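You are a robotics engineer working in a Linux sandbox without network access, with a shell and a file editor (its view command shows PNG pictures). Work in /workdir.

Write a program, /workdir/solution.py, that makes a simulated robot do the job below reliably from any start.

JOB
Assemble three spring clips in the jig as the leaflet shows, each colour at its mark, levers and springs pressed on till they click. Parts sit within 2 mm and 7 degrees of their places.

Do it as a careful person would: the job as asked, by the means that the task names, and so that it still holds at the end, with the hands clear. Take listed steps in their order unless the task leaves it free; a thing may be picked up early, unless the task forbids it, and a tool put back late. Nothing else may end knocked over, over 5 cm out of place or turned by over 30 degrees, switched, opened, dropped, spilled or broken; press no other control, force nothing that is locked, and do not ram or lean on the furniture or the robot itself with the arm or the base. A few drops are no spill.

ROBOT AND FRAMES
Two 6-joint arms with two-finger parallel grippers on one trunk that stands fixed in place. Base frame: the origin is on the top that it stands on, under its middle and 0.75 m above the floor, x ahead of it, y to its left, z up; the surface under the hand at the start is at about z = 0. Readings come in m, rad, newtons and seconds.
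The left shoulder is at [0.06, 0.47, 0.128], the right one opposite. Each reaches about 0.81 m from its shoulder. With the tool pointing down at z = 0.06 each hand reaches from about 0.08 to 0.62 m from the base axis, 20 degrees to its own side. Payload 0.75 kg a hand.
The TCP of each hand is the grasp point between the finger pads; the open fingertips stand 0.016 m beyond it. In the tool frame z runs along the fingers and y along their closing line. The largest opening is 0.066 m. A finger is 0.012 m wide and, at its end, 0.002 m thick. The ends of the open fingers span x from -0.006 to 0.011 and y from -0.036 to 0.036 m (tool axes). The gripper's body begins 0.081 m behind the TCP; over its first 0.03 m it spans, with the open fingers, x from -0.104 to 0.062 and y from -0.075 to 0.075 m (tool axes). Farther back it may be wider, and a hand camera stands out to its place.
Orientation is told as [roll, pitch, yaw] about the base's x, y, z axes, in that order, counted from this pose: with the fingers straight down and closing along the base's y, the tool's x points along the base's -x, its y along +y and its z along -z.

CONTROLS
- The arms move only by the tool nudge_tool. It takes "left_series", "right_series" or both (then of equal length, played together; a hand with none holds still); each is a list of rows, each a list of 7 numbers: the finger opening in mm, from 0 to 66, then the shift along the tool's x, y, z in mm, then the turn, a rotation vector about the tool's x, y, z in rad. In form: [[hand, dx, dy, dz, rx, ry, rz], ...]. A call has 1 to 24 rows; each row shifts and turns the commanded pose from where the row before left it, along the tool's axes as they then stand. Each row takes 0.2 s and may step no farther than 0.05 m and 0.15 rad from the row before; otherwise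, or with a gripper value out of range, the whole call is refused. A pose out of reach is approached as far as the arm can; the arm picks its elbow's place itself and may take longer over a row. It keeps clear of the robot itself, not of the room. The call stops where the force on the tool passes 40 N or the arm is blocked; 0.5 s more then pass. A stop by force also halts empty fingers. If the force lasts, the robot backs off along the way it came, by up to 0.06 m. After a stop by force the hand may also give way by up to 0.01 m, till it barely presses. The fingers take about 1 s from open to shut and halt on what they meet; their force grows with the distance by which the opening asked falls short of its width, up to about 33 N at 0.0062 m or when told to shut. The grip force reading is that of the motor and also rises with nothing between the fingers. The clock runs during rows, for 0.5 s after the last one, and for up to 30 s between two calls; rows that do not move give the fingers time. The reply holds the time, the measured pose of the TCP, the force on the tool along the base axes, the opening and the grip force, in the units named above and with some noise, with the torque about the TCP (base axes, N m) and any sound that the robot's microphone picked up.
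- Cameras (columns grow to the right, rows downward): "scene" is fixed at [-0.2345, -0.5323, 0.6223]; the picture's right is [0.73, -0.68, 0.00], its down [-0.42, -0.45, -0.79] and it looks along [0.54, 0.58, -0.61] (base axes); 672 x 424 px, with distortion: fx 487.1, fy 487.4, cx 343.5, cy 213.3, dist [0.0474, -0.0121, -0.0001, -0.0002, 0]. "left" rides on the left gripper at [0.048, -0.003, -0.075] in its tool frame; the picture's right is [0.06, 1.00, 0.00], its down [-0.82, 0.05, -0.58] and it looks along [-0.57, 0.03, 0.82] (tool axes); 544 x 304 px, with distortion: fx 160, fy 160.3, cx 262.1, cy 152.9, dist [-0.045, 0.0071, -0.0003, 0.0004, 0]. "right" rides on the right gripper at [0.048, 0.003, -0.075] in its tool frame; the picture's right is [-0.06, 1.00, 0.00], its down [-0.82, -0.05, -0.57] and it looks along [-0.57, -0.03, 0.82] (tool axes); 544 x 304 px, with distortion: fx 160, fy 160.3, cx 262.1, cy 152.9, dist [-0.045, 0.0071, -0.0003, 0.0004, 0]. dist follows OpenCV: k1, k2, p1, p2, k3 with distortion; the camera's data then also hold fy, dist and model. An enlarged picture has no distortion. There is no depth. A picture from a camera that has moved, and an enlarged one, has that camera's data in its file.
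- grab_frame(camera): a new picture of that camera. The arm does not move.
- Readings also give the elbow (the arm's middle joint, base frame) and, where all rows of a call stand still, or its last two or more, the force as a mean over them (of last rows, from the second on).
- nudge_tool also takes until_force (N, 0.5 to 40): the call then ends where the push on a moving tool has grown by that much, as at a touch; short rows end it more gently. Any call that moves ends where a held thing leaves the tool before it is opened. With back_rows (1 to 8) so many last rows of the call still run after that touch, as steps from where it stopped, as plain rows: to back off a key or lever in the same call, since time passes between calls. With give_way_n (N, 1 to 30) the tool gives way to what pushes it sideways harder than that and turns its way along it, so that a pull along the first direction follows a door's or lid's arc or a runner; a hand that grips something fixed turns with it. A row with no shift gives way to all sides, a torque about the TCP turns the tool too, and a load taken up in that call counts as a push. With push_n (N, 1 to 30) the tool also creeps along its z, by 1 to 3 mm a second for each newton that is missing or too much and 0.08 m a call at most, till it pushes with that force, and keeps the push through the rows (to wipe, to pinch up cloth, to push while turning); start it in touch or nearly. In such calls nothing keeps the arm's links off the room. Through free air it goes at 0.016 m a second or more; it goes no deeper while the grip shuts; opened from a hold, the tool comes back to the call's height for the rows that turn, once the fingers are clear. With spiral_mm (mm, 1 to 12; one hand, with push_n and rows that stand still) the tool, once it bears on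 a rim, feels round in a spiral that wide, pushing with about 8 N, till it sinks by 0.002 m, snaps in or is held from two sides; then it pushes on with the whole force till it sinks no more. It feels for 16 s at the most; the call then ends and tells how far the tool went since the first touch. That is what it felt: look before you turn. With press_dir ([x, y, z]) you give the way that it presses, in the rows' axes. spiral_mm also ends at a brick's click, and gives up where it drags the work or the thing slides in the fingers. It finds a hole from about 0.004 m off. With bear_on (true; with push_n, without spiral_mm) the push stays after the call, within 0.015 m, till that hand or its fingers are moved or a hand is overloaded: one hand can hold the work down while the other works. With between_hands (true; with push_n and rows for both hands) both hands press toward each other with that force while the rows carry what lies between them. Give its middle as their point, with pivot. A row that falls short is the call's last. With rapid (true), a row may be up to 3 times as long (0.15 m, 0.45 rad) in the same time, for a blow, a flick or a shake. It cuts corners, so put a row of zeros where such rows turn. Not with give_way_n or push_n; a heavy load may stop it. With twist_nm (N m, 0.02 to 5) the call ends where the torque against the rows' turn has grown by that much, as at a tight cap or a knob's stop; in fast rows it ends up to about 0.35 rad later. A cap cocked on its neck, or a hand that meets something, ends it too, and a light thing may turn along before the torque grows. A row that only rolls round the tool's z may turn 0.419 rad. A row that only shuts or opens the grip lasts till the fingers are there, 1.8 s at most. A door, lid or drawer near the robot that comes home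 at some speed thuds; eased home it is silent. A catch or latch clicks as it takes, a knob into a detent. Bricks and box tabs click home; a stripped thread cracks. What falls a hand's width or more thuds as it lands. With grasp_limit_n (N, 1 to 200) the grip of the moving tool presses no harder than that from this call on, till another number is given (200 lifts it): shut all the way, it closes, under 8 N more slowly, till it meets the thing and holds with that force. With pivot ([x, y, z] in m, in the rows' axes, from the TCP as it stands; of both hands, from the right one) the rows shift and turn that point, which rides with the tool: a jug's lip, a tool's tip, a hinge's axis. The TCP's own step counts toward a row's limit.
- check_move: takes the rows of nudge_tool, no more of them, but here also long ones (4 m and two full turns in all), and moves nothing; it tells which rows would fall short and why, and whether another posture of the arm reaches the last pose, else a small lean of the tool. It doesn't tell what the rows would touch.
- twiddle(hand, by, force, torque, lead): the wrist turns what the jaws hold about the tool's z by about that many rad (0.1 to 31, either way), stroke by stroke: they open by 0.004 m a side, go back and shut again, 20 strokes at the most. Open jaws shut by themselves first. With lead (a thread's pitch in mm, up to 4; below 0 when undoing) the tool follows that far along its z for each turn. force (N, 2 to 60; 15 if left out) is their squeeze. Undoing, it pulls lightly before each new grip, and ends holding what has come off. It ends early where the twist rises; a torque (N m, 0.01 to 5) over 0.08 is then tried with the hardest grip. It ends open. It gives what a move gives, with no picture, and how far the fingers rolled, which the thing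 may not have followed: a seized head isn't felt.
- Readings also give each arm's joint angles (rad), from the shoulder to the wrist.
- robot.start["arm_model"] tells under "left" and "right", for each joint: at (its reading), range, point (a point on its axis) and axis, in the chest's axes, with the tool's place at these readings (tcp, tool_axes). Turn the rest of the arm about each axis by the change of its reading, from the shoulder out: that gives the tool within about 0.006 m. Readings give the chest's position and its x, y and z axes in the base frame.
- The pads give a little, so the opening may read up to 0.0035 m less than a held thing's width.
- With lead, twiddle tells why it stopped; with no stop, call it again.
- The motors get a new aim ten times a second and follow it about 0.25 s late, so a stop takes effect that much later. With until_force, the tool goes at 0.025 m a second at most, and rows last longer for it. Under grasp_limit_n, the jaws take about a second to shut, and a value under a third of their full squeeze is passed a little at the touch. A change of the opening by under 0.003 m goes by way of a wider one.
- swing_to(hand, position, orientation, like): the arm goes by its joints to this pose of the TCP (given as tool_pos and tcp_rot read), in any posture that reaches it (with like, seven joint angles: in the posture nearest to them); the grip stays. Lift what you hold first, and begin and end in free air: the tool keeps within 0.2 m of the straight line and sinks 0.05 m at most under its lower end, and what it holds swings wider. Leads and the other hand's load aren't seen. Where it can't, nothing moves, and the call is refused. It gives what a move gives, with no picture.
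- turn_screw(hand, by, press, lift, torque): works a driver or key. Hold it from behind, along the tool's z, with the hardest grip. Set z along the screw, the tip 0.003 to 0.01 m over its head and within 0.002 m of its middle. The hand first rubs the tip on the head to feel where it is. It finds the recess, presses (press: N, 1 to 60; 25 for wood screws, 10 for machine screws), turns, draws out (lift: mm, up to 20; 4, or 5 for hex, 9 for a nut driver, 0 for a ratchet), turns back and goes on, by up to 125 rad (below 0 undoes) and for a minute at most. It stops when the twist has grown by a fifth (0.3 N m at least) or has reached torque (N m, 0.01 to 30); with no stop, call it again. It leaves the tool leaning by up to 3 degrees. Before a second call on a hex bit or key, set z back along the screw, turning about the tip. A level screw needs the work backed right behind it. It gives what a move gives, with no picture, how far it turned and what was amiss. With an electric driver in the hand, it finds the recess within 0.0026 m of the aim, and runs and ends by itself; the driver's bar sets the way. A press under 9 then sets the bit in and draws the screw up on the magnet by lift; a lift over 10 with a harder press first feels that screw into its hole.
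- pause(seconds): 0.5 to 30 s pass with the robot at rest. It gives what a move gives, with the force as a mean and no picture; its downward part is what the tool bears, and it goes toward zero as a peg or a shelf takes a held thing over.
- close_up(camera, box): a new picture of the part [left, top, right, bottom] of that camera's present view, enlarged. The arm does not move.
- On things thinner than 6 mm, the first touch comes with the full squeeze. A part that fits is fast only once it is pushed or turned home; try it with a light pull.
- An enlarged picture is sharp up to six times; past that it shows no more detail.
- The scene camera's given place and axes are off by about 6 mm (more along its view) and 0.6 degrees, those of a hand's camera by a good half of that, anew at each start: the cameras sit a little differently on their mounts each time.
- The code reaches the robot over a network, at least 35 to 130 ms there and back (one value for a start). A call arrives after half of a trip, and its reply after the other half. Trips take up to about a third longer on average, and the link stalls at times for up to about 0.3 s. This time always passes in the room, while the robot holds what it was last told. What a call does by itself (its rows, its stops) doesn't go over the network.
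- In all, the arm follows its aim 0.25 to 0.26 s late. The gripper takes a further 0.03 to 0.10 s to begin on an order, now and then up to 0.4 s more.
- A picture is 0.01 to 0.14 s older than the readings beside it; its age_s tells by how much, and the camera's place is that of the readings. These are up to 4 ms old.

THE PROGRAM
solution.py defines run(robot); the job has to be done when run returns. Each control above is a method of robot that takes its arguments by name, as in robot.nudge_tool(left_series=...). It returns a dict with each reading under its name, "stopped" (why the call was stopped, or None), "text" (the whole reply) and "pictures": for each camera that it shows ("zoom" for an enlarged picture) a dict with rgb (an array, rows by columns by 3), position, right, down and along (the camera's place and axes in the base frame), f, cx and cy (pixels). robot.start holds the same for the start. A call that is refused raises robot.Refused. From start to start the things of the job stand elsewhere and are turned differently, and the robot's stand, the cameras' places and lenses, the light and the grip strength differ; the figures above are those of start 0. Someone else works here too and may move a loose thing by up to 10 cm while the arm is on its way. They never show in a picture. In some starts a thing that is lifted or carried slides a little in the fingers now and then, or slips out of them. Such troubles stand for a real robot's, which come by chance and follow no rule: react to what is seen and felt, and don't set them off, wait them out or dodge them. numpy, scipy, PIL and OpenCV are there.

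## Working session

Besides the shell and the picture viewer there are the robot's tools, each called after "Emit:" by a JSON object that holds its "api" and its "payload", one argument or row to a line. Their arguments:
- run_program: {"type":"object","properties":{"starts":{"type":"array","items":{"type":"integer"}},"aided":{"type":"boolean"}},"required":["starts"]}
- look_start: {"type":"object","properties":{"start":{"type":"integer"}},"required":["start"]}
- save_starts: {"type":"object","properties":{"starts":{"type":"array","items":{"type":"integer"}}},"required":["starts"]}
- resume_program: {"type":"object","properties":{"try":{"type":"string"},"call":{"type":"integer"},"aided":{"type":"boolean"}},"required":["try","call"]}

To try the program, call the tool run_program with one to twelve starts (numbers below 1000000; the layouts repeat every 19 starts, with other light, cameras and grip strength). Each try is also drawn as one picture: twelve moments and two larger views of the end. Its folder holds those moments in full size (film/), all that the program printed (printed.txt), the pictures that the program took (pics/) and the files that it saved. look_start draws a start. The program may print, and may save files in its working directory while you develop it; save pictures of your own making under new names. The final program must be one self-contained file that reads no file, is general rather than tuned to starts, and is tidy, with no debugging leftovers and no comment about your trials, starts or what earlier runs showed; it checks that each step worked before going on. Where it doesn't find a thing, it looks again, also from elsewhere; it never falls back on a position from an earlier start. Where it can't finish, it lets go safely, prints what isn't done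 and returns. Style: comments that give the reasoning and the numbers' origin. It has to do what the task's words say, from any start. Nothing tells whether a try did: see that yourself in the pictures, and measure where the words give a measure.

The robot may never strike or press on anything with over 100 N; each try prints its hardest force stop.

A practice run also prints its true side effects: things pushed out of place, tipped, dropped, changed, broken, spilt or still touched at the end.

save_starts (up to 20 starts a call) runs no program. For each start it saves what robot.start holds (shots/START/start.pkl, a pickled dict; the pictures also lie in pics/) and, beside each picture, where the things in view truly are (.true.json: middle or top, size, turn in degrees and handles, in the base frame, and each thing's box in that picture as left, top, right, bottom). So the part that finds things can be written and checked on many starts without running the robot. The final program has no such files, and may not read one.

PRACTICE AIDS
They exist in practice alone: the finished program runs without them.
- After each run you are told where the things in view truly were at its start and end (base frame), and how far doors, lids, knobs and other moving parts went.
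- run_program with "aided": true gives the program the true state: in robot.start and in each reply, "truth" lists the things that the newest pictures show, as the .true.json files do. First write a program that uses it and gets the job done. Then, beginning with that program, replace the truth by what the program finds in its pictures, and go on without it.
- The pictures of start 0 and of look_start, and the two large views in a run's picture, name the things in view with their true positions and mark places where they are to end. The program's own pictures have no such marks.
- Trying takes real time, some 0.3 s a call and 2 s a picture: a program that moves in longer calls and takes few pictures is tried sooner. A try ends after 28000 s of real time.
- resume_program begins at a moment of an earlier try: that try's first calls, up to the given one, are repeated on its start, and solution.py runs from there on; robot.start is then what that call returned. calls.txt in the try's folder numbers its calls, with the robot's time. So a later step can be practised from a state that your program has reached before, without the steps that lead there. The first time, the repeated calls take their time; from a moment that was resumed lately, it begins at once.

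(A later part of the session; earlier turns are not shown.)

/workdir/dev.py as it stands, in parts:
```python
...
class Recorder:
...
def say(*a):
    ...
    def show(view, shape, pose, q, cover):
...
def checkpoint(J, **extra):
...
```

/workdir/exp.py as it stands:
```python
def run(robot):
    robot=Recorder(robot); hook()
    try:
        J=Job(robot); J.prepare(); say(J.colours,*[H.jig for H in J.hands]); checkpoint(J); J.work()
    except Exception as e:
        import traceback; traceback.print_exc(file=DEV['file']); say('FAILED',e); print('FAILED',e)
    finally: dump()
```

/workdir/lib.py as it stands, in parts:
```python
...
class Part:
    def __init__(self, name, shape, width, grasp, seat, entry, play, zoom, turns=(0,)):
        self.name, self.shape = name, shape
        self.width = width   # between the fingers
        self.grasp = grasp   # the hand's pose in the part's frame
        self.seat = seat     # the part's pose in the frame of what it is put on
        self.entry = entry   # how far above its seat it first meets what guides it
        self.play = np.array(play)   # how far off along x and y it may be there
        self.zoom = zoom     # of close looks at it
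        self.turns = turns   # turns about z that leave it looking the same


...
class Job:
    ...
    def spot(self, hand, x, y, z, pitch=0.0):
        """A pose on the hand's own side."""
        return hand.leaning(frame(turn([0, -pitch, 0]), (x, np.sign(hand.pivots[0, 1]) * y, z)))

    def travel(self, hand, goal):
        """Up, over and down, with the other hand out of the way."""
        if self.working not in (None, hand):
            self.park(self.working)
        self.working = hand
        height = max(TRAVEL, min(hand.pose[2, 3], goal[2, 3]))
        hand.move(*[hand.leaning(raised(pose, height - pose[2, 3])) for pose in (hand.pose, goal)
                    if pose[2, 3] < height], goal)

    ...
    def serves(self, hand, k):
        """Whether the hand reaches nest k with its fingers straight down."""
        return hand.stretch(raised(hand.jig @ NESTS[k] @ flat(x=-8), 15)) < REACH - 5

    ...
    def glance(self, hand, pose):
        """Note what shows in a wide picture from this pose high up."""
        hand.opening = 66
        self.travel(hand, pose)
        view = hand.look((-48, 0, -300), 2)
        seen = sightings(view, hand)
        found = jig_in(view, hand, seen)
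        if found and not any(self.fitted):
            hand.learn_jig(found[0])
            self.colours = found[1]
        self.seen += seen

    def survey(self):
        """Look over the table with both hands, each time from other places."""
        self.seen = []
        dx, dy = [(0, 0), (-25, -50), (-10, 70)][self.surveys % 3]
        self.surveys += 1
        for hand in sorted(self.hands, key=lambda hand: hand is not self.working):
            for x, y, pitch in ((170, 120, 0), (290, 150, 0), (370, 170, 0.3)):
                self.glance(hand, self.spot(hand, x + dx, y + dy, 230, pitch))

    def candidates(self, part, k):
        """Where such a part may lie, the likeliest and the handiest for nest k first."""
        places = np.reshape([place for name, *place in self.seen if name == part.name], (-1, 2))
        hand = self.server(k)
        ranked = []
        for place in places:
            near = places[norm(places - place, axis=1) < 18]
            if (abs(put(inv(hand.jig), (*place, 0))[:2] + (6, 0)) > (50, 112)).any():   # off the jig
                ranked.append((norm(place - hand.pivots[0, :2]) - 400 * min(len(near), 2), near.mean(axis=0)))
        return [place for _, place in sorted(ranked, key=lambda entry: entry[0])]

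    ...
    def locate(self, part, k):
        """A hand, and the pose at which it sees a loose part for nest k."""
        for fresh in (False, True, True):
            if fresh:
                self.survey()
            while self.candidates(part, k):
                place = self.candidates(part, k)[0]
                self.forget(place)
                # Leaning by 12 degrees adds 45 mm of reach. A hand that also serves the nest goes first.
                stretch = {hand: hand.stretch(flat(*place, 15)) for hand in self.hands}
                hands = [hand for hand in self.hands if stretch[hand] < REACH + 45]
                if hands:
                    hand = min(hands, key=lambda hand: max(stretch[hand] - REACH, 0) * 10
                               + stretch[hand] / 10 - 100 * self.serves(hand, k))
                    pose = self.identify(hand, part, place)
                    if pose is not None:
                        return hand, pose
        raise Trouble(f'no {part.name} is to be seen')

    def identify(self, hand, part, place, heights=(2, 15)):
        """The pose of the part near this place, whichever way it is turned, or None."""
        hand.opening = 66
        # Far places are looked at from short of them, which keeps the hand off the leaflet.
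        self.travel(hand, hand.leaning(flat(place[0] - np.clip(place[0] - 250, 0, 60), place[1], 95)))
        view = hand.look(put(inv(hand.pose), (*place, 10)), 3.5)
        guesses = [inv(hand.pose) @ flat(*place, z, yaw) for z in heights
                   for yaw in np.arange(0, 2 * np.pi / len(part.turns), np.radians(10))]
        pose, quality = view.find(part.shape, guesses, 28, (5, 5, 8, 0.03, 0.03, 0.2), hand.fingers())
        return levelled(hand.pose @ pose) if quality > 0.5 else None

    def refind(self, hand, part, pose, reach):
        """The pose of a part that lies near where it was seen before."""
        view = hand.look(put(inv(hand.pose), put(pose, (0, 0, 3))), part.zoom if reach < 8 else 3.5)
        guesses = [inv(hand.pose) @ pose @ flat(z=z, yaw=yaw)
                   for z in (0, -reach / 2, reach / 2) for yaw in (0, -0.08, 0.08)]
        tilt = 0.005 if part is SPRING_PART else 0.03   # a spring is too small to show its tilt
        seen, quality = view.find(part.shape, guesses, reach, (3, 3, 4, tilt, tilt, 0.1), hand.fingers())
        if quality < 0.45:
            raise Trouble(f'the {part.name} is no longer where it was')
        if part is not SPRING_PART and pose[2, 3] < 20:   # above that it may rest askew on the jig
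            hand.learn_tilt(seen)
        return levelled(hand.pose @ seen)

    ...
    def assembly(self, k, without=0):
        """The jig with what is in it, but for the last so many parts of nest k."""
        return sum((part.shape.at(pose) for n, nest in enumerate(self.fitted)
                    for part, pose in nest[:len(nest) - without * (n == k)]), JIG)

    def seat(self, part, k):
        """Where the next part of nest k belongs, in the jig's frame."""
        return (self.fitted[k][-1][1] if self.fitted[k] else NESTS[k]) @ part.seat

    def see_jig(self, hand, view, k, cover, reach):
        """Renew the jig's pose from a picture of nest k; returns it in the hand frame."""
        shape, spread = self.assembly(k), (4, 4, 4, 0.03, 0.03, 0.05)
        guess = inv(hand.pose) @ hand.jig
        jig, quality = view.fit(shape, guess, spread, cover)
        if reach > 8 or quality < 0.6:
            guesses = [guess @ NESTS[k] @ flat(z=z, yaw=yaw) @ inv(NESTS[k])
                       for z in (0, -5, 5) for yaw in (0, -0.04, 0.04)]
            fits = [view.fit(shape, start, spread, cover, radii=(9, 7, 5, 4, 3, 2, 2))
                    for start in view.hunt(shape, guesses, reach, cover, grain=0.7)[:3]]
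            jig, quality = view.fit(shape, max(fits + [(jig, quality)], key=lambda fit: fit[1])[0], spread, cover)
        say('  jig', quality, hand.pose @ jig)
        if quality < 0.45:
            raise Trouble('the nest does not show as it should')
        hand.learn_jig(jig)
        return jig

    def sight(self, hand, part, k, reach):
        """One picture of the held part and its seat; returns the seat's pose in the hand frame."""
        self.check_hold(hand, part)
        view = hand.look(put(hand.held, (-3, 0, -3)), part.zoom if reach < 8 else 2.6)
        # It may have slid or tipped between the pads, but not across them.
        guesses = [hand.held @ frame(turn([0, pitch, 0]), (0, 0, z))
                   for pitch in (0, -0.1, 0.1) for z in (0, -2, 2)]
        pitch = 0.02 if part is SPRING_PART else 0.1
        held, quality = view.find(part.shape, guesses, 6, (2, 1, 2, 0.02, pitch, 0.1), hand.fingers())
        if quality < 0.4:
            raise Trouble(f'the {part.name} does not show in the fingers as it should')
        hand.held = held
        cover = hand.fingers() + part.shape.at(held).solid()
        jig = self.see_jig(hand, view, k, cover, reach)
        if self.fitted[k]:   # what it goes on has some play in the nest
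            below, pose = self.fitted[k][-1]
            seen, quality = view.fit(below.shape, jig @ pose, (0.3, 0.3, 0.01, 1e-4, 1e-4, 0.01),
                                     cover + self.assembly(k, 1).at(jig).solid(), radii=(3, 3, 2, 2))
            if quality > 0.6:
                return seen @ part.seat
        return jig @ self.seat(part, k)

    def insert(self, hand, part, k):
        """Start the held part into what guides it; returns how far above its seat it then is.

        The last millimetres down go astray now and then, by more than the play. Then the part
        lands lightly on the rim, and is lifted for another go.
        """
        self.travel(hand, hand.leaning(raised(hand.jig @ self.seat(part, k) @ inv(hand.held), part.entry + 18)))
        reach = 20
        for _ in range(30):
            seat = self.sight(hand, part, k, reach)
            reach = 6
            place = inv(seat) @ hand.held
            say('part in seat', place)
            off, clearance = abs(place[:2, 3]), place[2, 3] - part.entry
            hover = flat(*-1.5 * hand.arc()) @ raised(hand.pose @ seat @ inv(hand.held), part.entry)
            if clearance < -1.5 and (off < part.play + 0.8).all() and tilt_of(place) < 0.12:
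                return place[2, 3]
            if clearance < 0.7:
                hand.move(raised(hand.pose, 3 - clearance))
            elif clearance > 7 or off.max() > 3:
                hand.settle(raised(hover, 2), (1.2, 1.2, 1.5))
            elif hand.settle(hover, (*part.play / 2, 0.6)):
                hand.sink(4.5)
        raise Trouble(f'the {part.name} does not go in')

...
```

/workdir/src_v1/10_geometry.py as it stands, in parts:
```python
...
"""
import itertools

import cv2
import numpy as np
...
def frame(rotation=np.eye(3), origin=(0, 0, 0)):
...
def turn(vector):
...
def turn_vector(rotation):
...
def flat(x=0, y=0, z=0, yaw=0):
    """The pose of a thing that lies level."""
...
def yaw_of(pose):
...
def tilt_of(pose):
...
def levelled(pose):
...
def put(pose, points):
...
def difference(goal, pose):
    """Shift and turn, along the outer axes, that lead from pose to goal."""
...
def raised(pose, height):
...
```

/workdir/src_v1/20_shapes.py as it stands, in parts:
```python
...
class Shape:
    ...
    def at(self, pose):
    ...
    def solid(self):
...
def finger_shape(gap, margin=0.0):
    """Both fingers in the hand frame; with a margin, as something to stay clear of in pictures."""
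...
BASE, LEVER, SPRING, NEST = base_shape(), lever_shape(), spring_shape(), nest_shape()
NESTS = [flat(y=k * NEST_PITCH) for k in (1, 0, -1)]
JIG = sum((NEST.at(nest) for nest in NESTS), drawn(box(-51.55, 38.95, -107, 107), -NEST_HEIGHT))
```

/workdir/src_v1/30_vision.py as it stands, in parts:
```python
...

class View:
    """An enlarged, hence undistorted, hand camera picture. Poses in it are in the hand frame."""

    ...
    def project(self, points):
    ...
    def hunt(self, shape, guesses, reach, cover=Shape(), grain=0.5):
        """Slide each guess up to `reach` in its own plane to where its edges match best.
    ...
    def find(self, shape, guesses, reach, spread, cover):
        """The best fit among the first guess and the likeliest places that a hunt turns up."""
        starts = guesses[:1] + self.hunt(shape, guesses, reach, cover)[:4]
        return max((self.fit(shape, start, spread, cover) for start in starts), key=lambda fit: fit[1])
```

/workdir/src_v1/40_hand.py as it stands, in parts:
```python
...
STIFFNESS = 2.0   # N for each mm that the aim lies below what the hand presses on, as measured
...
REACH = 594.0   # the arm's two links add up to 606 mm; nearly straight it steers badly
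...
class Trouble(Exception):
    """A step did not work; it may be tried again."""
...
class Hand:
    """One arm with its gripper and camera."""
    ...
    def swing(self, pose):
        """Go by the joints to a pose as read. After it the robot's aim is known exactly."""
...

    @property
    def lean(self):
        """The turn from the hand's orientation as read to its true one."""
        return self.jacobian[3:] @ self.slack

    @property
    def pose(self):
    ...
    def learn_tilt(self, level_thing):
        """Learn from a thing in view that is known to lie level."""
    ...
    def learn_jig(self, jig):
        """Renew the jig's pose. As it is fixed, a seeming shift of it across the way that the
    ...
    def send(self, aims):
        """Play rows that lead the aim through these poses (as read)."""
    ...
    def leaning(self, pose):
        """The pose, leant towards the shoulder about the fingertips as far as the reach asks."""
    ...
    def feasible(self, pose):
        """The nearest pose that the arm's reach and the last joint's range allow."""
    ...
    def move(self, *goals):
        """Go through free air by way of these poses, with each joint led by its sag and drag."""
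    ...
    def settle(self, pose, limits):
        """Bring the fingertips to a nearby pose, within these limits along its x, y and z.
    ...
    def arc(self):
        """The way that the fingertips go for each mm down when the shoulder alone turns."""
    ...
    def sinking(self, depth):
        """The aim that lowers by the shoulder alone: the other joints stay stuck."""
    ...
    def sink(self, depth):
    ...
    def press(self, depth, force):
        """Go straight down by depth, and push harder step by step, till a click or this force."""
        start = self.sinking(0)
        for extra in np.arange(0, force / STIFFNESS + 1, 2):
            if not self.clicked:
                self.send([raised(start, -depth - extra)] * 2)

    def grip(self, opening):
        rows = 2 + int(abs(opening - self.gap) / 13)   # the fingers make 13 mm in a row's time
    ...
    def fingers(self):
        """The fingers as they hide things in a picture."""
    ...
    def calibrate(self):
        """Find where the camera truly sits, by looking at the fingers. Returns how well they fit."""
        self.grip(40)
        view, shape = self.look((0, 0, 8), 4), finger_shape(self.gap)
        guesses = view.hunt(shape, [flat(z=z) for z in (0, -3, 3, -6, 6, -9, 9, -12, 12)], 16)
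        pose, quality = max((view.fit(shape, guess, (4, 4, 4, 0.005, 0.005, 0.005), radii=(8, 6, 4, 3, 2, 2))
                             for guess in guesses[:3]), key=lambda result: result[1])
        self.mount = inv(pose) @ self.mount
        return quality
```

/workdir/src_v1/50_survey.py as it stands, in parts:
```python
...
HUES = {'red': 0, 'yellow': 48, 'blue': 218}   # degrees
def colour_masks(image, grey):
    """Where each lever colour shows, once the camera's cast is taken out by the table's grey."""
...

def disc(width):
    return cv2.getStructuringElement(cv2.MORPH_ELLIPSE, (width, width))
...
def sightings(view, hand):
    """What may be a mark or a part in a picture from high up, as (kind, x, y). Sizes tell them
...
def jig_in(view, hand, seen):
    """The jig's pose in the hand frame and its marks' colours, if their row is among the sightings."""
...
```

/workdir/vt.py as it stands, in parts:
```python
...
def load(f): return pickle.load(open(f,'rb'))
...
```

View /workdir/v/a.png

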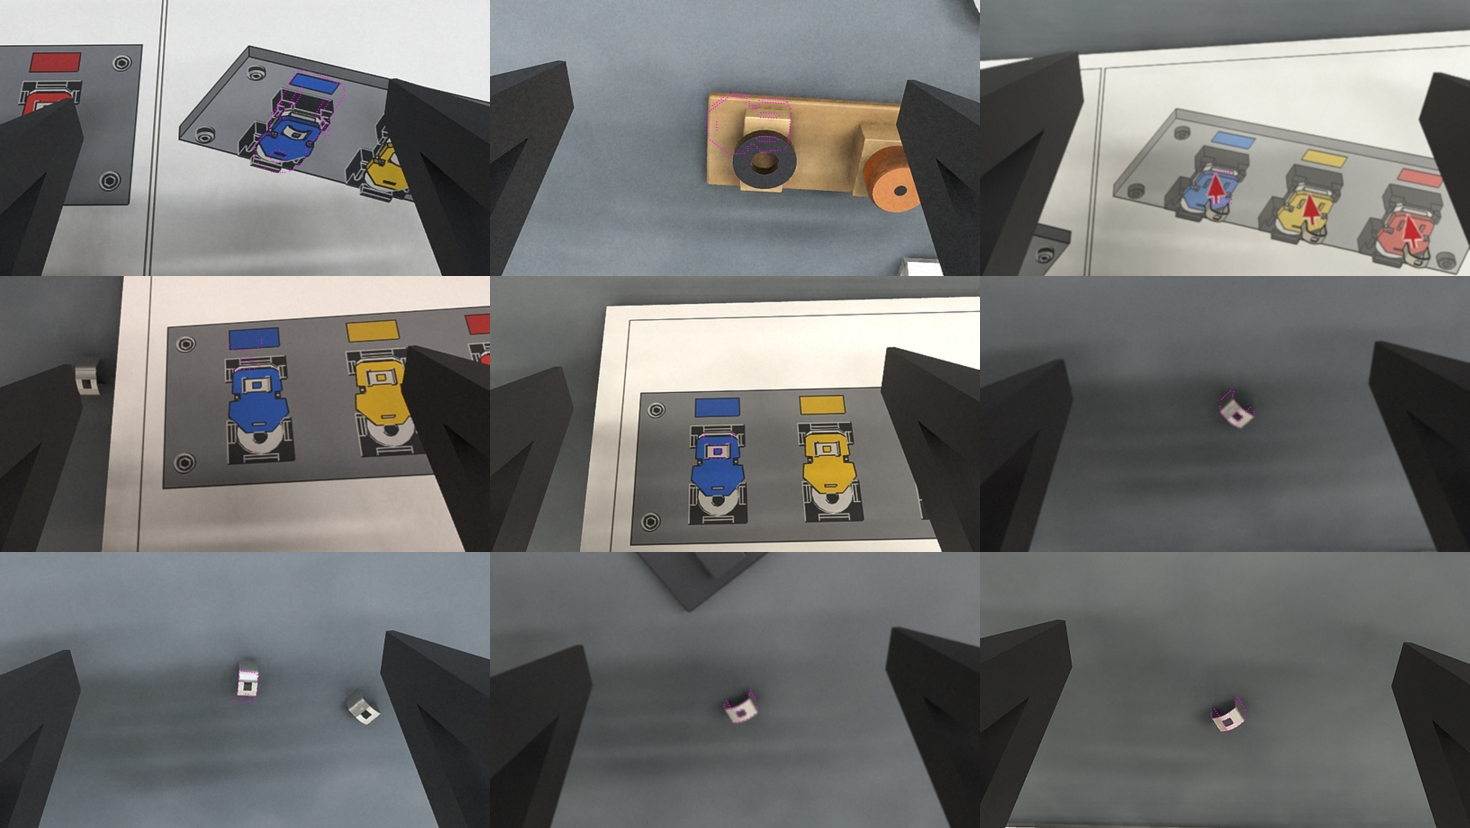

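```bash
cd /workdir && ls runs/023_start0 | grep -v '^o[0-9]' | grep -v '^state' | head; ls shots/0/pics; python3 - <<'E'
import json,re,glob,numpy as np
print(json.dumps(json.load(open('shots/0/pics/000_scene.true.json')))[:900])
E
```

```text
calls.txt
film
film.png
log.pkl
pics
printed.txt
say.txt
solution.py
000_left.json
000_left.png
000_left.true.json
000_right.json
000_right.png
000_right.true.json
000_scene.json
000_scene.png
000_scene.true.json
{"time_s": 0.0, "things": [{"name": "large clip base", "centre": [0.254, 0.279, 0.021], "size": [0.05, 0.022, 0.011], "yaw": -29.0, "tilt": 0, "foot_top_z": [0.015, 0.026], "box": [246, 172, 267, 183]}, {"name": "large clip base", "centre": [0.228, 0.238, 0.021], "size": [0.05, 0.022, 0.011], "yaw": 146.0, "tilt": 0, "foot_top_z": [0.015, 0.026], "box": [247, 184, 270, 194]}, {"name": "large clip base", "centre": [0.208, 0.193, 0.021], "size": [0.05, 0.022, 0.011], "yaw": -33.0, "tilt": 0, "foot_top_z": [0.015, 0.026], "box": [250, 196, 275, 208]}, {"name": "red clip lever", "centre": [0.144, -0.248, 0.017], "size": [0.036, 0.029, 0.004], "yaw": -9.0, "tilt": 0, "foot_top_z": [0.015, 0.019], "box": [383, 338, 408, 359]}, {"name": "large clip spring", "centre": [0.357, 0.114, 0.006], "size": [0.008, 0.013, 0.011], "yaw": -57.0, "tilt": 0, "foot_top_z": [0.0, 0.011], "box": [337, 193, 343,
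```

```bash
cd /workdir && cat > moved.py <<'E'
# distance of each located part from its true start place; slides of held parts between sights
import json,re,glob,sys,numpy as np
for d in sorted(glob.glob('runs/'+sys.argv[1])):
    s=int(d.split('start')[1])%19; T={}
    for f in glob.glob(f'shots/{s}/pics/*.true.json'):
        for t in json.load(open(f))['things']: T[(t['name'],*t['centre'][:2])]=t
    out=[]
    for l in open(d+'/say.txt'):
        m=re.search(r'\[(\d+).*located (.*) (left|right) \((\S+) (\S+)',l)
        if m:
            k=m[2].split(); p=np.array([float(m[4]),float(m[5])])
            ds=[np.hypot(*(p-1000*np.array(c))) for n,*c in T if all(w in n for w in k) and 'clip' in n]
            out.append('%s%s:%.0f'%(k[-1][0],m[1],min(ds+[999])))
    print(d,*out)
E
python3 moved.py '02[23]*'
```

```text
runs/022_start1 b24:8 b55:7 b104:8 l141:7 l171:9
runs/022_start13 b24:6 b59:6 b82:5
runs/022_start18 b24:11 b53:10 b87:9 l141:12 l219:10 l261:12 s298:12
runs/022_start5 b24:4 b65:5 b108:3 l136:7 l182:8 l232:8 s269:7 s359:5 s390:5
runs/023_start0 b24:8 b52:8 b101:7 l131:17
runs/023_start1 b24:8 b48:7 b89:8 l121:8 l165:9 l195:8 s229:6 s298:7 s346:7 s466:186
runs/023_start13 b24:5 b66:5 b90:3 l115:5 l169:3 l219:3 s267:3 s344:2 s422:4
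runs/023_start18 b24:9 b75:255 b85:9 b117:10 l140:12 l215:10 l246:815 l256:13 s290:12 s325:12 s371:8
runs/023_start2 b24:3 b51:3 b108:5 l141:3 l178:3 l215:5 s271:3 s374:2 s449:147 s462:199
runs/023_start3 b24:6 b50:5 b83:5 l116:4 l166:3 l222:5 s248:4 s285:3 s331:4
runs/023_start4 b24:4 b53:4 b122:5 l152:7 l183:7 l225:8
runs/023_start6 b24:7 b60:5 b128:5 l214:1 l284:2 l334:1 s377:3 s432:3 s487:1 s523:93 s537:256
```

```bash
cd /workdir && grep -h -B1 -E "^\S+ \S+ spring in seat" runs/023_start*/say.txt | grep -v '^--' | paste - - | sed -E 's/\[[^]]*\] +fit spring ([0-9.]+) [^)]*\)/\1/; s/in nest.*//' | head -50; echo; grep -h -B1 -E "^\S+ \S+ (base|\S+ lever) in seat" runs/023_start*/say.txt | grep fit | awk '{print $4,$5}' | sort | awk '{a[$1]=a[$1]" "$2} END{for(k in a)print k,a[k]}'; grep -h "settle" runs/023_start*/say.txt | awk '{print $4,$5}' | sort -k2n | uniq -c | tr '\n' ';'
```

```text
1.00	[282 415s] spring in seat (0.08 -0.35 1.14 | -0.2 -1.5 0.6) 
1.00	[295 436s] spring in seat (-0.05 0.05 0.26 | 0.3 -0.7 0.2) 
0.97	[333 501s] spring in seat (0.54 0.10 0.93 | -0.1 -2.4 0.1) 
0.98	[344 517s] spring in seat (-1.45 -0.98 1.41 | 0.1 -0.4 -0.0) 
0.81	[522 843s] spring in seat (-0.32 -0.36 2.34 | -0.1 -3.2 0.8) 
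0.83	[537 867s] spring in seat (-0.39 -0.95 1.62 | -0.6 -2.1 0.2) 
1.00	[332 512s] spring in seat (-0.01 0.19 1.07 | 0.7 -0.2 -0.3) 
1.00	[342 524s] spring in seat (0.01 0.04 0.03 | 0.2 -0.6 -0.0) 
1.00	[410 646s] spring in seat (0.06 -0.20 0.93 | 0.6 -0.7 -0.6) 
1.00	[419 656s] spring in seat (-0.13 -0.05 0.25 | 0.4 -0.3 -0.8) 
0.90	[458 720s] spring in seat (0.05 0.08 2.09 | -0.2 -1.8 0.1) 
0.91	[464 727s] spring in seat (-0.46 0.06 0.91 | 0.6 -0.6 0.5) 
1.00	[313 472s] spring in seat (0.11 0.11 1.17 | -0.9 -0.5 2.0) 
1.00	[322 482s] spring in seat (-0.32 0.45 0.07 | -1.7 -0.6 2.7) 
1.00	[352 531s] spring in seat (-0.10 -0.10 0.98 | 0.2 -1.1 0.3) 
1.00	[365 548s] spring in seat (-0.15 -0.70 -0.17 | 1.4 -0.7 0.7) 
0.81	[408 620s] spring in seat (0.45 -0.17 1.67 | 1.7 -3.5 -3.7) 
0.84	[421 641s] spring in seat (-0.02 -0.66 0.63 | 1.2 -2.1 -2.9) 
0.98	[355 536s] spring in seat (-0.68 -0.26 2.49 | -0.4 -0.1 0.5) 
1.00	[371 556s] spring in seat (-0.10 -0.20 0.27 | -0.6 -0.7 0.4) 
0.98	[432 672s] spring in seat (0.06 0.06 1.35 | 0.0 -0.8 -0.9) 
1.00	[447 693s] spring in seat (-0.03 -0.05 0.26 | -0.1 -0.8 -0.6) 
0.85	[596 966s] spring in seat (-0.81 0.38 3.41 | -0.1 -1.5 0.5) 
0.88	[614 992s] spring in seat (-0.76 -0.14 1.94 | -1.4 -0.8 -0.4) 
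0.98	[273 395s] spring in seat (-0.06 0.05 1.13 | 0.9 -1.2 -3.0) 
1.00	[282 405s] spring in seat (-0.10 0.55 0.09 | 0.8 -0.6 -3.2) 
0.98	[316 464s] spring in seat (0.17 0.17 1.51 | 0.8 -0.8 0.7) 
1.00	[329 478s] spring in seat (0.08 0.07 0.01 | 0.4 -1.0 0.5) 
0.87	[363 531s] spring in seat (-0.06 0.14 2.41 | -0.2 -2.8 -0.3) 
0.87	[374 544s] spring in seat (-0.87 -0.08 0.59 | 0.2 -2.7 0.8) 
1.00	[417 639s] spring in seat (-0.04 0.72 1.08 | -1.6 -1.0 2.3) 
1.00	[430 656s] spring in seat (-0.01 0.55 0.10 | -1.9 -0.5 2.2) 
1.00	[473 728s] spring in seat (0.01 -0.46 1.22 | 0.2 -0.5 2.6) 
1.00	[485 744s] spring in seat (-0.15 -0.86 -0.07 | 0.3 -0.6 3.7) 

base  0.69 0.72 0.76 0.79 0.80 0.82 0.83 0.83 0.83 0.83 0.84 0.84 0.84 0.84 0.85 0.85 0.86 0.86 0.86 0.87 0.87 0.88 0.89 0.91
lever  0.88 0.89 0.94 0.94 0.95 0.95 0.96 0.97 0.97 0.97 0.97 0.98 0.98 0.98 0.98 0.98 0.99 0.99 0.99 0.99
      3 True 0;    114 True 1;     54 True 2;     42 True 3;     37 True 4;     12 True 5;      9 True 6;      9 True 7;      2 True 8;      8 True 9;      2 True 10;      3 True 11;      5 True 12;      2 True 13;      3 True 14;      2 True 15;      1 True 16;      3 True 17;      1 True 19;      1 True 20;      2 True 21;      2 True 22;      2 True 23;      7 False 25;
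```

```bash
cd /workdir && python3 - <<'E'
import re
def sub(f,a,b):
    s=open(f).read(); assert a in s,(f,a); open(f,'w').write(s.replace(a,b,1))
H='src/40_hand.py'
sub(H,'''        start = self.sinking(0)
        for extra in np.arange(0, force / STIFFNESS + 1, 2):
            if not self.clicked:
                self.send([raised(start, -depth - extra)] * 2)
''','''        start = self.sinking(0)
        with contextlib.suppress(Trouble):   # a stop on force only ends it early
            for extra in np.arange(0, force / STIFFNESS + 1, 2):
                if not self.clicked:
                    self.send([raised(start, -depth - extra)] * 2)
''')
sub(H,'''        """Find where the camera truly sits, by looking at the fingers. Returns how well they fit."""
        self.grip(40)
        view, shape = self.look((0, 0, 8), 4), finger_shape(self.gap)
        guesses = view.hunt(shape, [flat(z=z) for z in (0, -3, 3, -6, 6, -9, 9, -12, 12)], 16)
        pose, quality = max((view.fit(shape, guess, (4, 4, 4, 0.005, 0.005, 0.005), radii=(8, 6, 4, 3, 2, 2))
                             for guess in guesses[:3]), key=lambda result: result[1])
        self.mount = inv(pose) @ self.mount
        return quality
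''','''        """Find where the camera truly sits by looking at the fingers; returns whether they showed."""
        self.grip(40)
        view, shape = self.look((0, 0, 8), 4), finger_shape(self.gap)
        guesses = view.hunt(shape, [flat(z=z) for z in (0, -3, 3, -6, 6, -9, 9, -12, 12)], 16)
        fits = [view.fit(shape, guess, (4, 4, 4, 0.005, 0.005, 0.005), radii=(8, 6, 4, 3, 2, 2))
                for guess in guesses[:3]]
        pose, quality = best_of(fits)
        say('cal', quality, pose)
        if quality > 0.6:
            self.mount = inv(pose) @ self.mount
        return quality > 0.6
''')
sub('src/10_geometry.py','import itertools\n','import contextlib\nimport itertools\n')
V='src/30_vision.py'
sub(V,'''class View:''','''def best_of(fits):
    return max(fits, key=lambda fit: fit[1])


class View:''')
sub(V,'''        return max((self.fit(shape, start, spread, cover) for start in starts), key=lambda fit: fit[1])
''','''        return best_of(self.fit(shape, start, spread, cover) for start in starts)

    def colour_at(self, points):
        columns, rows = np.clip(self.project(points), 0, self.size - 1).astype(int).T
        return np.median(self.smooth[rows, columns], axis=0)
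''')
S='src/50_survey.py'
sub(S,'''def disc(width):''','''def tone(colour, grey):
    """A lever's colour, or else 'pale' like a base or 'dark' like a nest."""
    names = [name for name, mask in colour_masks(colour[None, None], grey).items() if mask.any()]
    return names[0] if names else 'pale' if colour.mean() > 0.9 * grey.mean() else 'dark'


def disc(width):''')
E
cat > src/60_job.py <<'E'
# ------------------------------------------------------------------------------------------ job

@dataclass(eq=False)
class Part:
    name: str
    shape: Shape
    tones: tuple        # what its top may look like
    probes: list        # points on its top
    width: float        # between the fingers
    grasp: np.ndarray   # the hand's pose in the part's frame
    leeway: tuple       # how far it may slide along x and z before the fingers are in the way
    seat: np.ndarray    # its pose in the frame of what it is put on
    entry: float        # how far above its seat it first meets what guides it
    play: np.ndarray    # how far off along x and y it may be there
    zoom: float         # of close looks at it
    turns: tuple = (0,)   # turns about z that leave it looking the same

    def shows(self, view, pose, grey):
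        return tone(view.colour_at(put(pose, self.probes)), grey) in self.tones


# The base is held at its posts, over the nest's waist; the lever at its notches, where it is
# pressed; the spring by its shoulders, and off its middle, so that the fingers miss the posts.
BASE_PART = Part('base', BASE, ('pale',), [(x, 0, 2.6) for x in (-20, -12, -3, 4, 9)], 22.4,
                 flat(x=-5.5, z=0.6), (5.5, 3), flat(), 4.7, np.array([2.0, 2.0]), 3.5)
LEVER_PARTS = {colour: Part(colour + ' lever', LEVER, (colour,), [(x, 0, 3.6) for x in (-16, -8, 0, 5, 10)], 27.8,
                            flat(x=-0.5, z=0.4), (9, 3), flat(x=-4.35, z=5.4), 5.9, np.array([1.1, 0.45]), 4)
               for colour in HUES}
SPRING_PART = Part('spring', SPRING, ('pale', 'dark'), [(x, y, 10.3) for x in (-2, 0, 2) for y in (-3.3, 3.3)], 12.6,
                   flat(x=-1.5, z=5), (3, 2.5), flat(x=-8.42, z=-4.9), 8.5, np.array([0.8, 0.8]), 5, (0, np.pi))
SPRING_HEIGHT = 11.1
NEST_FLOOR = 20.0   # above the table
TRAVEL = 58.0   # height of the fingertips on the way: the tallest thing on the table has 38 mm


class Job:
    def __init__(self, robot):
        self.hands = [Hand(robot, side) for side in ('left', 'right')]
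        self.working = None   # the hand that is not parked
        self.seen = []        # what may be loose parts, as (name, x, y)
        self.surveys = 0
        self.colours = None   # of the marks, nest by nest
        self.fitted = [[], [], []]   # for each nest its parts, with their poses in the jig's frame

    # Getting about

    def spot(self, hand, x, y, z, pitch=0.0):
        """A pose on the hand's own side."""
        return hand.leaning(frame(turn([0, -pitch, 0]), (x, np.sign(hand.pivots[0, 1]) * y, z)))

    def travel(self, hand, goal):
        """Up, over and down, with the other hand out of the way."""
        if self.working not in (None, hand):
            self.park(self.working)
        self.working = hand
        height = max(TRAVEL, min(hand.pose[2, 3], goal[2, 3]))
        hand.move(*[hand.leaning(raised(pose, height - pose[2, 3])) for pose in (hand.pose, goal)
                    if pose[2, 3] < height], goal)

    def park(self, hand):
        self.travel(hand, self.spot(hand, 220, 280, 225))
        self.working = None

    def serves(self, hand, k):
        """Whether the hand reaches nest k with its fingers straight down."""
        return hand.stretch(raised(hand.jig @ NESTS[k] @ flat(x=-8), 15)) < REACH - 5

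    def server(self, k):
        return min(self.hands, key=lambda hand: hand.stretch(hand.jig @ NESTS[k]))

    # Finding things

    def glance(self, hand, pose):
        """Note what shows in a wide picture from this pose high up."""
        hand.opening = 66
        self.travel(hand, pose)
        view = hand.look((-48, 0, -300), 2)
        seen = sightings(view, hand)
        found = jig_in(view, hand, seen)
        if found and not any(self.fitted):
            hand.learn_jig(found[0])
            self.colours = found[1]
        self.seen += seen

    def survey(self):
        """Look over the table with both hands, each time from other places."""
        self.seen = []
        dx, dy = [(0, 0), (-25, -50), (-10, 70)][self.surveys % 3]
        self.surveys += 1
        for hand in sorted(self.hands, key=lambda hand: hand is not self.working):
            for x, y, pitch in ((170, 120, 0), (290, 150, 0), (370, 170, 0.3)):
                self.glance(hand, self.spot(hand, x + dx, y + dy, 230, pitch))

    def candidates(self, part, k):
        """Where such a part may lie, the likeliest and the handiest for nest k first."""
        places = np.reshape([place for name, *place in self.seen if name == part.name], (-1, 2))
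        hand = self.server(k)
        ranked = []
        for place in places:
            near = places[norm(places - place, axis=1) < 18]
            if (abs(put(inv(hand.jig), (*place, 0))[:2] + (6, 0)) > (50, 112)).any():   # off the jig
                ranked.append((norm(place - hand.pivots[0, :2]) - 400 * min(len(near), 2), near.mean(axis=0)))
        return [place for _, place in sorted(ranked, key=lambda entry: entry[0])]

    def forget(self, place):
        self.seen = [entry for entry in self.seen if norm(entry[1:] - place) > 20]

    def locate(self, part, k):
        """A hand, and the pose at which it sees a loose part for nest k."""
        for fresh in (False, True, True):
            if fresh:
                self.survey()
            while self.candidates(part, k):
                place = self.candidates(part, k)[0]
                self.forget(place)
                # Leaning by 12 degrees adds 45 mm of reach. A hand that also serves the nest goes first.
                stretch = {hand: hand.stretch(flat(*place, 15)) for hand in self.hands}
                hands = [hand for hand in self.hands if stretch[hand] < REACH + 45]
                if hands:
                    hand = min(hands, key=lambda hand: max(stretch[hand] - REACH, 0) * 10
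                               + stretch[hand] / 10 - 100 * self.serves(hand, k))
                    pose = self.identify(hand, part, place)
                    if pose is not None:
                        say('located', part.name, hand.side, pose)
                        return hand, pose
        raise Trouble(f'no {part.name} is to be seen')

    def identify(self, hand, part, place, heights=(2, 15)):
        """The pose of the part near this place, whichever way it is turned, or None."""
        hand.opening = 66
        # Far places are looked at from short of them, which keeps the hand off the leaflet.
        self.travel(hand, hand.leaning(flat(place[0] - np.clip(place[0] - 250, 0, 60), place[1], 95)))
        view = hand.look(put(inv(hand.pose), (*place, 10)), 3.5)
        guesses = [inv(hand.pose) @ flat(*place, z, yaw) for z in heights
                   for yaw in np.arange(0, 2 * np.pi / len(part.turns), np.radians(10))]
        seen, quality = view.find(part.shape, guesses, 28, (5, 5, 8, 0.03, 0.03, 0.2), hand.fingers())
        pose = levelled(hand.pose @ seen)
        # The leaflet's drawings have so many edges that half of any shape's match there.
        apart = any(name == part.name and norm(pose[:2, 3] - at) < 12 for name, *at in sightings(view, hand))
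        say('  identify', quality, apart, view.colour_at(put(seen, part.probes)) / hand.grey)
        return pose if quality > (0.45 if apart else 0.72) and part.shows(view, seen, hand.grey) else None

    def refind(self, hand, part, pose, reach):
        """The pose of a part that lies near where it was seen before."""
        view = hand.look(put(inv(hand.pose), put(pose, (0, 0, 3))), part.zoom if reach < 8 else 3.5)
        guesses = [inv(hand.pose) @ pose @ flat(z=z, yaw=yaw)
                   for z in (0, -reach / 2, reach / 2) for yaw in (0, -0.08, 0.08)]
        tilt = 0.005 if part is SPRING_PART else 0.03   # a spring is too small to show its tilt
        seen, quality = view.find(part.shape, guesses, reach, (3, 3, 4, tilt, tilt, 0.1), hand.fingers())
        if quality < 0.45:
            raise Trouble(f'the {part.name} is no longer where it was')
        if part is not SPRING_PART and pose[2, 3] < 20:   # above that it may rest askew on the jig
            hand.learn_tilt(seen)
        return levelled(hand.pose @ seen)

    # Handling

    def pick(self, hand, part, pose):
        # The gripper's motor stands out 104 mm along its x: turn it from the leaflet, if it may.
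        pose = max((pose @ flat(yaw=yaw) for yaw in part.turns),
                   key=lambda pose: pose[0, 0] * (330 - pose[0, 3]))
        hand.opening = part.width + 12
        self.travel(hand, hand.feasible(raised(pose @ part.grasp, 30)))
        pose = self.refind(hand, part, pose, 14)
        hand.move(hand.feasible(raised(pose @ part.grasp, 8)))
        for reach in (5, 3, 3, 3):
            pose = self.refind(hand, part, pose, reach)
            goal = hand.feasible(pose @ part.grasp)
            if (abs(put(inv(goal), hand.pose[:3, 3])) < (1.2, 1.5, 0.9)).all():
                break
            hand.settle(goal, (0.8, 1.0, 0.5))
        hand.grip(0)
        if abs(hand.gap - part.width + 1) > 3:   # the pads give by about 1 mm
            self.let_go(hand, part)
            raise Trouble(f'the {part.name} was not caught right')
        # The pads have centred it and turned it square.
        held = inv(hand.pose) @ pose
        hand.held = frame(turn(turn_vector(held[:3, :3]) * (0, 1, 0)), held[:3, 3] * (1, 0, 1))
        say('held', hand.held, hand.gap)
        hand.move(hand.leaning(raised(hand.pose, 20)))

    def let_go(self, hand, part):
        hand.grip(part.width + 6)
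        hand.held = None
        hand.move(hand.leaning(raised(hand.pose, 22)))

    def set_down(self, hand, part):
        """Put the held part on a free spot of the table before the jig, where both hands reach."""
        def room(place):
            return min([60] + [norm(place[:2, 3] - at) for _, *at in self.seen])

        place = max((flat(hand.jig[0, 3] - 105, y, hand.jig[2, 3] - NEST_FLOOR) for y in (0, 40, -40)), key=room)
        self.travel(hand, raised(place @ inv(hand.held), 12))
        hand.settle(raised(place @ inv(hand.held), 5), (3, 3, 1.5))
        hand.clicked = False
        hand.press(5, 6)
        self.let_go(hand, part)
        self.seen += [(part.name, *place[:2, 3])] * 2

    def fetch(self, part, k):
        """Returns a hand that holds the part and reaches nest k."""
        for _ in range(2):
            hand, pose = self.locate(part, k)
            self.pick(hand, part, pose)
            if self.serves(hand, k):
                return hand
            self.set_down(hand, part)
        raise Trouble(f'the {part.name} does not get to a hand that reaches its nest')

    # Joining

    def assembly(self, k, without=0):
        """The jig with what is in it, but for the last so many parts of nest k.

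        The other nests' parts only hide things: with their play they would bend the fit."""
        return sum((part.shape.at(pose) if n == k else part.shape.at(pose).solid()
                    for n, nest in enumerate(self.fitted)
                    for part, pose in nest[:len(nest) - without * (n == k)]), JIG)

    def seat(self, part, k):
        """Where the next part of nest k belongs, in the jig's frame."""
        return (self.fitted[k][-1][1] if self.fitted[k] else NESTS[k]) @ part.seat

    def see_jig(self, hand, view, k, cover, reach):
        """Renew the jig's pose from a picture of nest k; returns it in the hand frame."""
        shape, spread = self.assembly(k), (4, 4, 4, 0.03, 0.03, 0.05)
        guess = inv(hand.pose) @ hand.jig
        jig, quality = view.fit(shape, guess, spread, cover)
        if reach > 8 or quality < 0.6:
            guesses = [guess @ NESTS[k] @ flat(z=z, yaw=yaw) @ inv(NESTS[k])
                       for z in (0, -5, 5) for yaw in (0, -0.04, 0.04)]
            fits = [view.fit(shape, start, spread, cover, radii=(9, 7, 5, 4, 3, 2, 2))
                    for start in view.hunt(shape, guesses, reach, cover, grain=0.7)[:3]]
            jig, quality = view.fit(shape, best_of(fits + [(jig, quality)])[0], spread, cover)
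        say('  jig', quality, hand.pose @ jig)
        # From close by little shows but black edges on black; then the last pose vouches for it.
        if quality < (0.45 if reach > 8 else 0.3):
            raise Trouble('the nest does not show as it should')
        hand.learn_jig(jig)
        return jig

    def see_held(self, hand, view, part):
        """Renew the held part's pose, for it may have slid, tipped or turned between the pads."""
        # The fingers hide a spring's legs, and without them its distance and tilt do not show.
        free = 0.0 if part is SPRING_PART else 1.0
        spread = (2, 1, 0.05 + 2 * free, 0.02, 0.005 + 0.1 * free, 0.1)
        fits = []
        for reach, pitches, yaws in ((6, (0, -0.1, 0.1), (0,)), (14, (0, -0.2, 0.2), (0, -0.17, 0.17))):
            guesses = [hand.held @ frame(turn([0, pitch * free, yaw]), (0, 0, z * free))
                       for pitch in pitches for yaw in yaws for z in (0, -2, 2)]
            fits.append(view.find(part.shape, guesses, reach, spread, hand.fingers()))
            if fits[-1][1] > 0.7:
                break
        held, quality = best_of(fits)
        if quality < 0.4:
            raise Trouble(f'the {part.name} does not show in the fingers')
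        if norm(difference(held, hand.held) * [1, 1, 1, 30, 30, 30]) > 2: say('SLID', hand.held, held, hand.gap)
        hand.held = held
        if (abs(inv(held) - part.grasp)[[0, 2], 3] > part.leeway).any() or tilt_of(held) > 0.35:
            raise Trouble(f'the {part.name} has slid too far in the fingers')

    def sight(self, hand, part, k, reach):
        """One picture of the held part and its seat; returns the seat's pose in the hand frame."""
        if not hand.holding:
            raise Trouble(f'the {part.name} has slipped out')
        view = hand.look(put(hand.held, (-3, 0, -3)), part.zoom if reach < 8 else 2.6)
        self.see_held(hand, view, part)
        cover = hand.fingers() + part.shape.at(hand.held).solid()
        jig = self.see_jig(hand, view, k, cover, reach)
        if self.fitted[k]:   # what it goes on has some play in the nest
            below, pose = self.fitted[k][-1]
            seen, quality = view.fit(below.shape, jig @ pose, (0.3, 0.3, 0.01, 1e-4, 1e-4, 0.01),
                                     cover + self.assembly(k, 1).at(jig).solid(), radii=(3, 3, 2, 2))
            if quality > 0.6:
                return seen @ part.seat
        return jig @ self.seat(part, k)

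    def started(self, part, place):
        """Whether a part at this pose from its seat is in what guides it."""
        return (place[2, 3] < part.entry - 1.5 and (abs(place[:2, 3]) < part.play + 1).all()
                and tilt_of(place) < 0.15 and abs(yaw_of(place)) < 0.15)

    def insert(self, hand, part, k):
        """Put the held part into what guides it, as far as it goes in the fingers, and let go.

        The last millimetres down go astray now and then, by more than the play. Then the part
        lands lightly on the rim, and is lifted for another go.
        """
        hand.clicked = False
        self.travel(hand, hand.leaning(raised(hand.jig @ self.seat(part, k) @ inv(hand.held), part.entry + 18)))
        stalls = 0
        for look in range(24):
            seat = self.sight(hand, part, k, 6 if look else 20)
            place = inv(seat) @ hand.held
            say('part in seat', place)
            clearance = place[2, 3] - part.entry
            hover = flat(*-1.5 * hand.arc()) @ raised(hand.pose @ seat @ inv(hand.held), part.entry)
            if hand.clicked or self.started(part, place):
                if part is not SPRING_PART:   # with a spring the fingers would meet the lever
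                    hand.press(place[2, 3], 4 if part is BASE_PART else 20)
                return self.let_go(hand, part)
            if clearance < 0.7:
                hand.move(raised(hand.pose, 3 - clearance))
            elif clearance > 7 or abs(place[:2, 3]).max() > 3:
                hand.settle(raised(hover, 2), (1.2, 1.2, 1.5))
            elif hand.settle(hover, (*part.play / 2, 0.6)):
                hand.sink(4.5)
            elif stalls < 2:
                stalls += 1
                hand.move(raised(hand.pose, 3))
            else:
                break
        raise Trouble(f'the {part.name} does not go in')

    def inspect(self, hand, part, k, reach=6):
        """From above nest k: the part's pose from its seat, or None if it has not started there."""
        hand.grip(50)
        seat = self.seat(part, k)
        jig = inv(hand.pose) @ hand.jig
        view = hand.look(put(jig @ seat, (0, 0, 3)), min(part.zoom, 4) if reach < 8 else 3)
        jig = self.see_jig(hand, view, k, hand.fingers() + part.shape.at(jig @ seat).solid(), reach)
        guesses = [jig @ seat @ flat(z=z) for z in np.arange(0, part.entry + 1, 1.5)]
        pose, quality = view.find(part.shape, guesses, 3, (1, 1, 3, 0.1, 0.1, 0.05),
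                                  hand.fingers() + self.assembly(k).at(jig).solid())
        place = inv(jig @ seat) @ pose
        say(part.name, 'in seat', place, view.colour_at(put(pose, part.probes)) / hand.grey)
        return place if quality > 0.5 and part.shows(view, pose, hand.grey) and self.started(part, place) else None

    def push_home(self, hand, part, k, place):
        """Press on the part with the shut fingertips; a lever or a spring, till it clicks."""
        top = (hand.jig @ self.seat(part, k) @ levelled(place)
               @ (flat(z=SPRING_HEIGHT) if part is SPRING_PART else flat(x=-2, z=3.6)))
        hand.grip(1)
        hand.move(raised(top, 6))
        hand.settle(raised(top, 2.5), (1.0, 0.7, 1.0))
        hand.press(2.5 + place[2, 3], 8 if part is BASE_PART else 26)
        hand.move(hand.leaning(raised(hand.pose, 20)))

    def finish(self, hand, part, k, place):
        """Press a part that has started till it is home, and note it as fitted."""
        for push in range(4):
            if place is None:
                raise Trouble(f'the {part.name} is not in its place')
            # A click tells that it is home. A base makes none, and one may have gone unheard.
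            level = place[2, 3] < 0.9 and tilt_of(place) < 0.05
            if hand.clicked or (level and (part is BASE_PART or push == 3)):
                say('RESULT', part.name, k, hand.clicked, place)
                return self.fitted[k].append((part, self.seat(part, k) @ flat(*place[:2, 3], 0, yaw_of(place))))
            if push < 3:
                self.push_home(hand, part, k, place)
                place = self.inspect(hand, part, k)
        raise Trouble(f'the {part.name} does not go home')

    def recover(self, part, k):
        """After a trouble: free the hand and see how things stand, first of all in the nest."""
        hand = self.working
        where = hand.pose[:2, 3]
        hand.move(hand.leaning(raised(hand.pose, 15)))
        if hand.holding:
            return self.set_down(hand, part)
        hand.held = None
        hand.opening = 50
        server = hand if self.serves(hand, k) else self.server(k)
        self.travel(server, server.leaning(raised(server.jig @ self.seat(part, k) @ part.grasp, 26)))
        place = self.inspect(server, part, k, 20)
        if place is not None:
            return self.finish(server, part, k, place)
        self.seen = [entry for entry in self.seen if norm(entry[1:] - where) > 120]
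        for side in (-30, 30):
            self.glance(hand, hand.leaning(flat(min(where[0] + 40, 390), where[1] + side, 210)))

    def fit(self, part, k):
        """Get the part home in nest k, starting again from what is seen after each trouble."""
        count, troubles = len(self.fitted[k]), []
        for hand in self.hands:
            hand.clicked = False
        while len(troubles) < 8:
            try:
                if troubles:
                    self.recover(part, k)
                if len(self.fitted[k]) == count:
                    hand = self.fetch(part, k)
                    self.insert(hand, part, k)
                    self.finish(hand, part, k, self.inspect(hand, part, k))
                return
            except Trouble as trouble:
                say('TROUBLE', trouble)
                checkpoint(self)
                troubles.append(trouble)
        raise troubles[-1]

    def prepare(self):
        """Calibrate the hand cameras, and find the jig and the parts."""
        for hand in self.hands:
            hand.swing(raised(hand.read, 5))
        for hand in self.hands:
            self.park(hand)
            for x in (180, 260, 140, None):   # other ground behind the fingers for each look
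                if hand.calibrate():
                    break
                if x is None:
                    raise Trouble(f'the {hand.side} camera does not show the fingers')
                hand.move(self.spot(hand, x, 230, 225))
        while self.colours is None:
            if self.surveys == 3:
                raise Trouble('the jig is not to be seen')
            self.survey()
        for hand, other in (self.hands, self.hands[::-1]):
            if hand.jig is None:
                hand.jig = other.jig

    def work(self):
        for stage in range(3):
            for k in (0, 2, 1):
                if len(self.fitted[k]) == stage:
                    self.fit([BASE_PART, LEVER_PARTS[self.colours[k]], SPRING_PART][stage], k)
                    checkpoint(self)
        self.park(self.working)
E
python3 - <<'E'
def sub(f,a,b):
    s=open(f).read(); assert a in s,(f,a); open(f,'w').write(s.replace(a,b,1))
sub('/workdir/src/10_geometry.py','import itertools\n','import itertools\nfrom dataclasses import dataclass\n')
sub('/workdir/src/40_hand.py','''    @property
    def lean(self):''','''    @property
    def holding(self):
        return self.held is not None and self.gap > 5   # no part is that thin where it is held

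    @property
    def lean(self):''')
E
./build.sh exp.py
```

```text
(no output)
```

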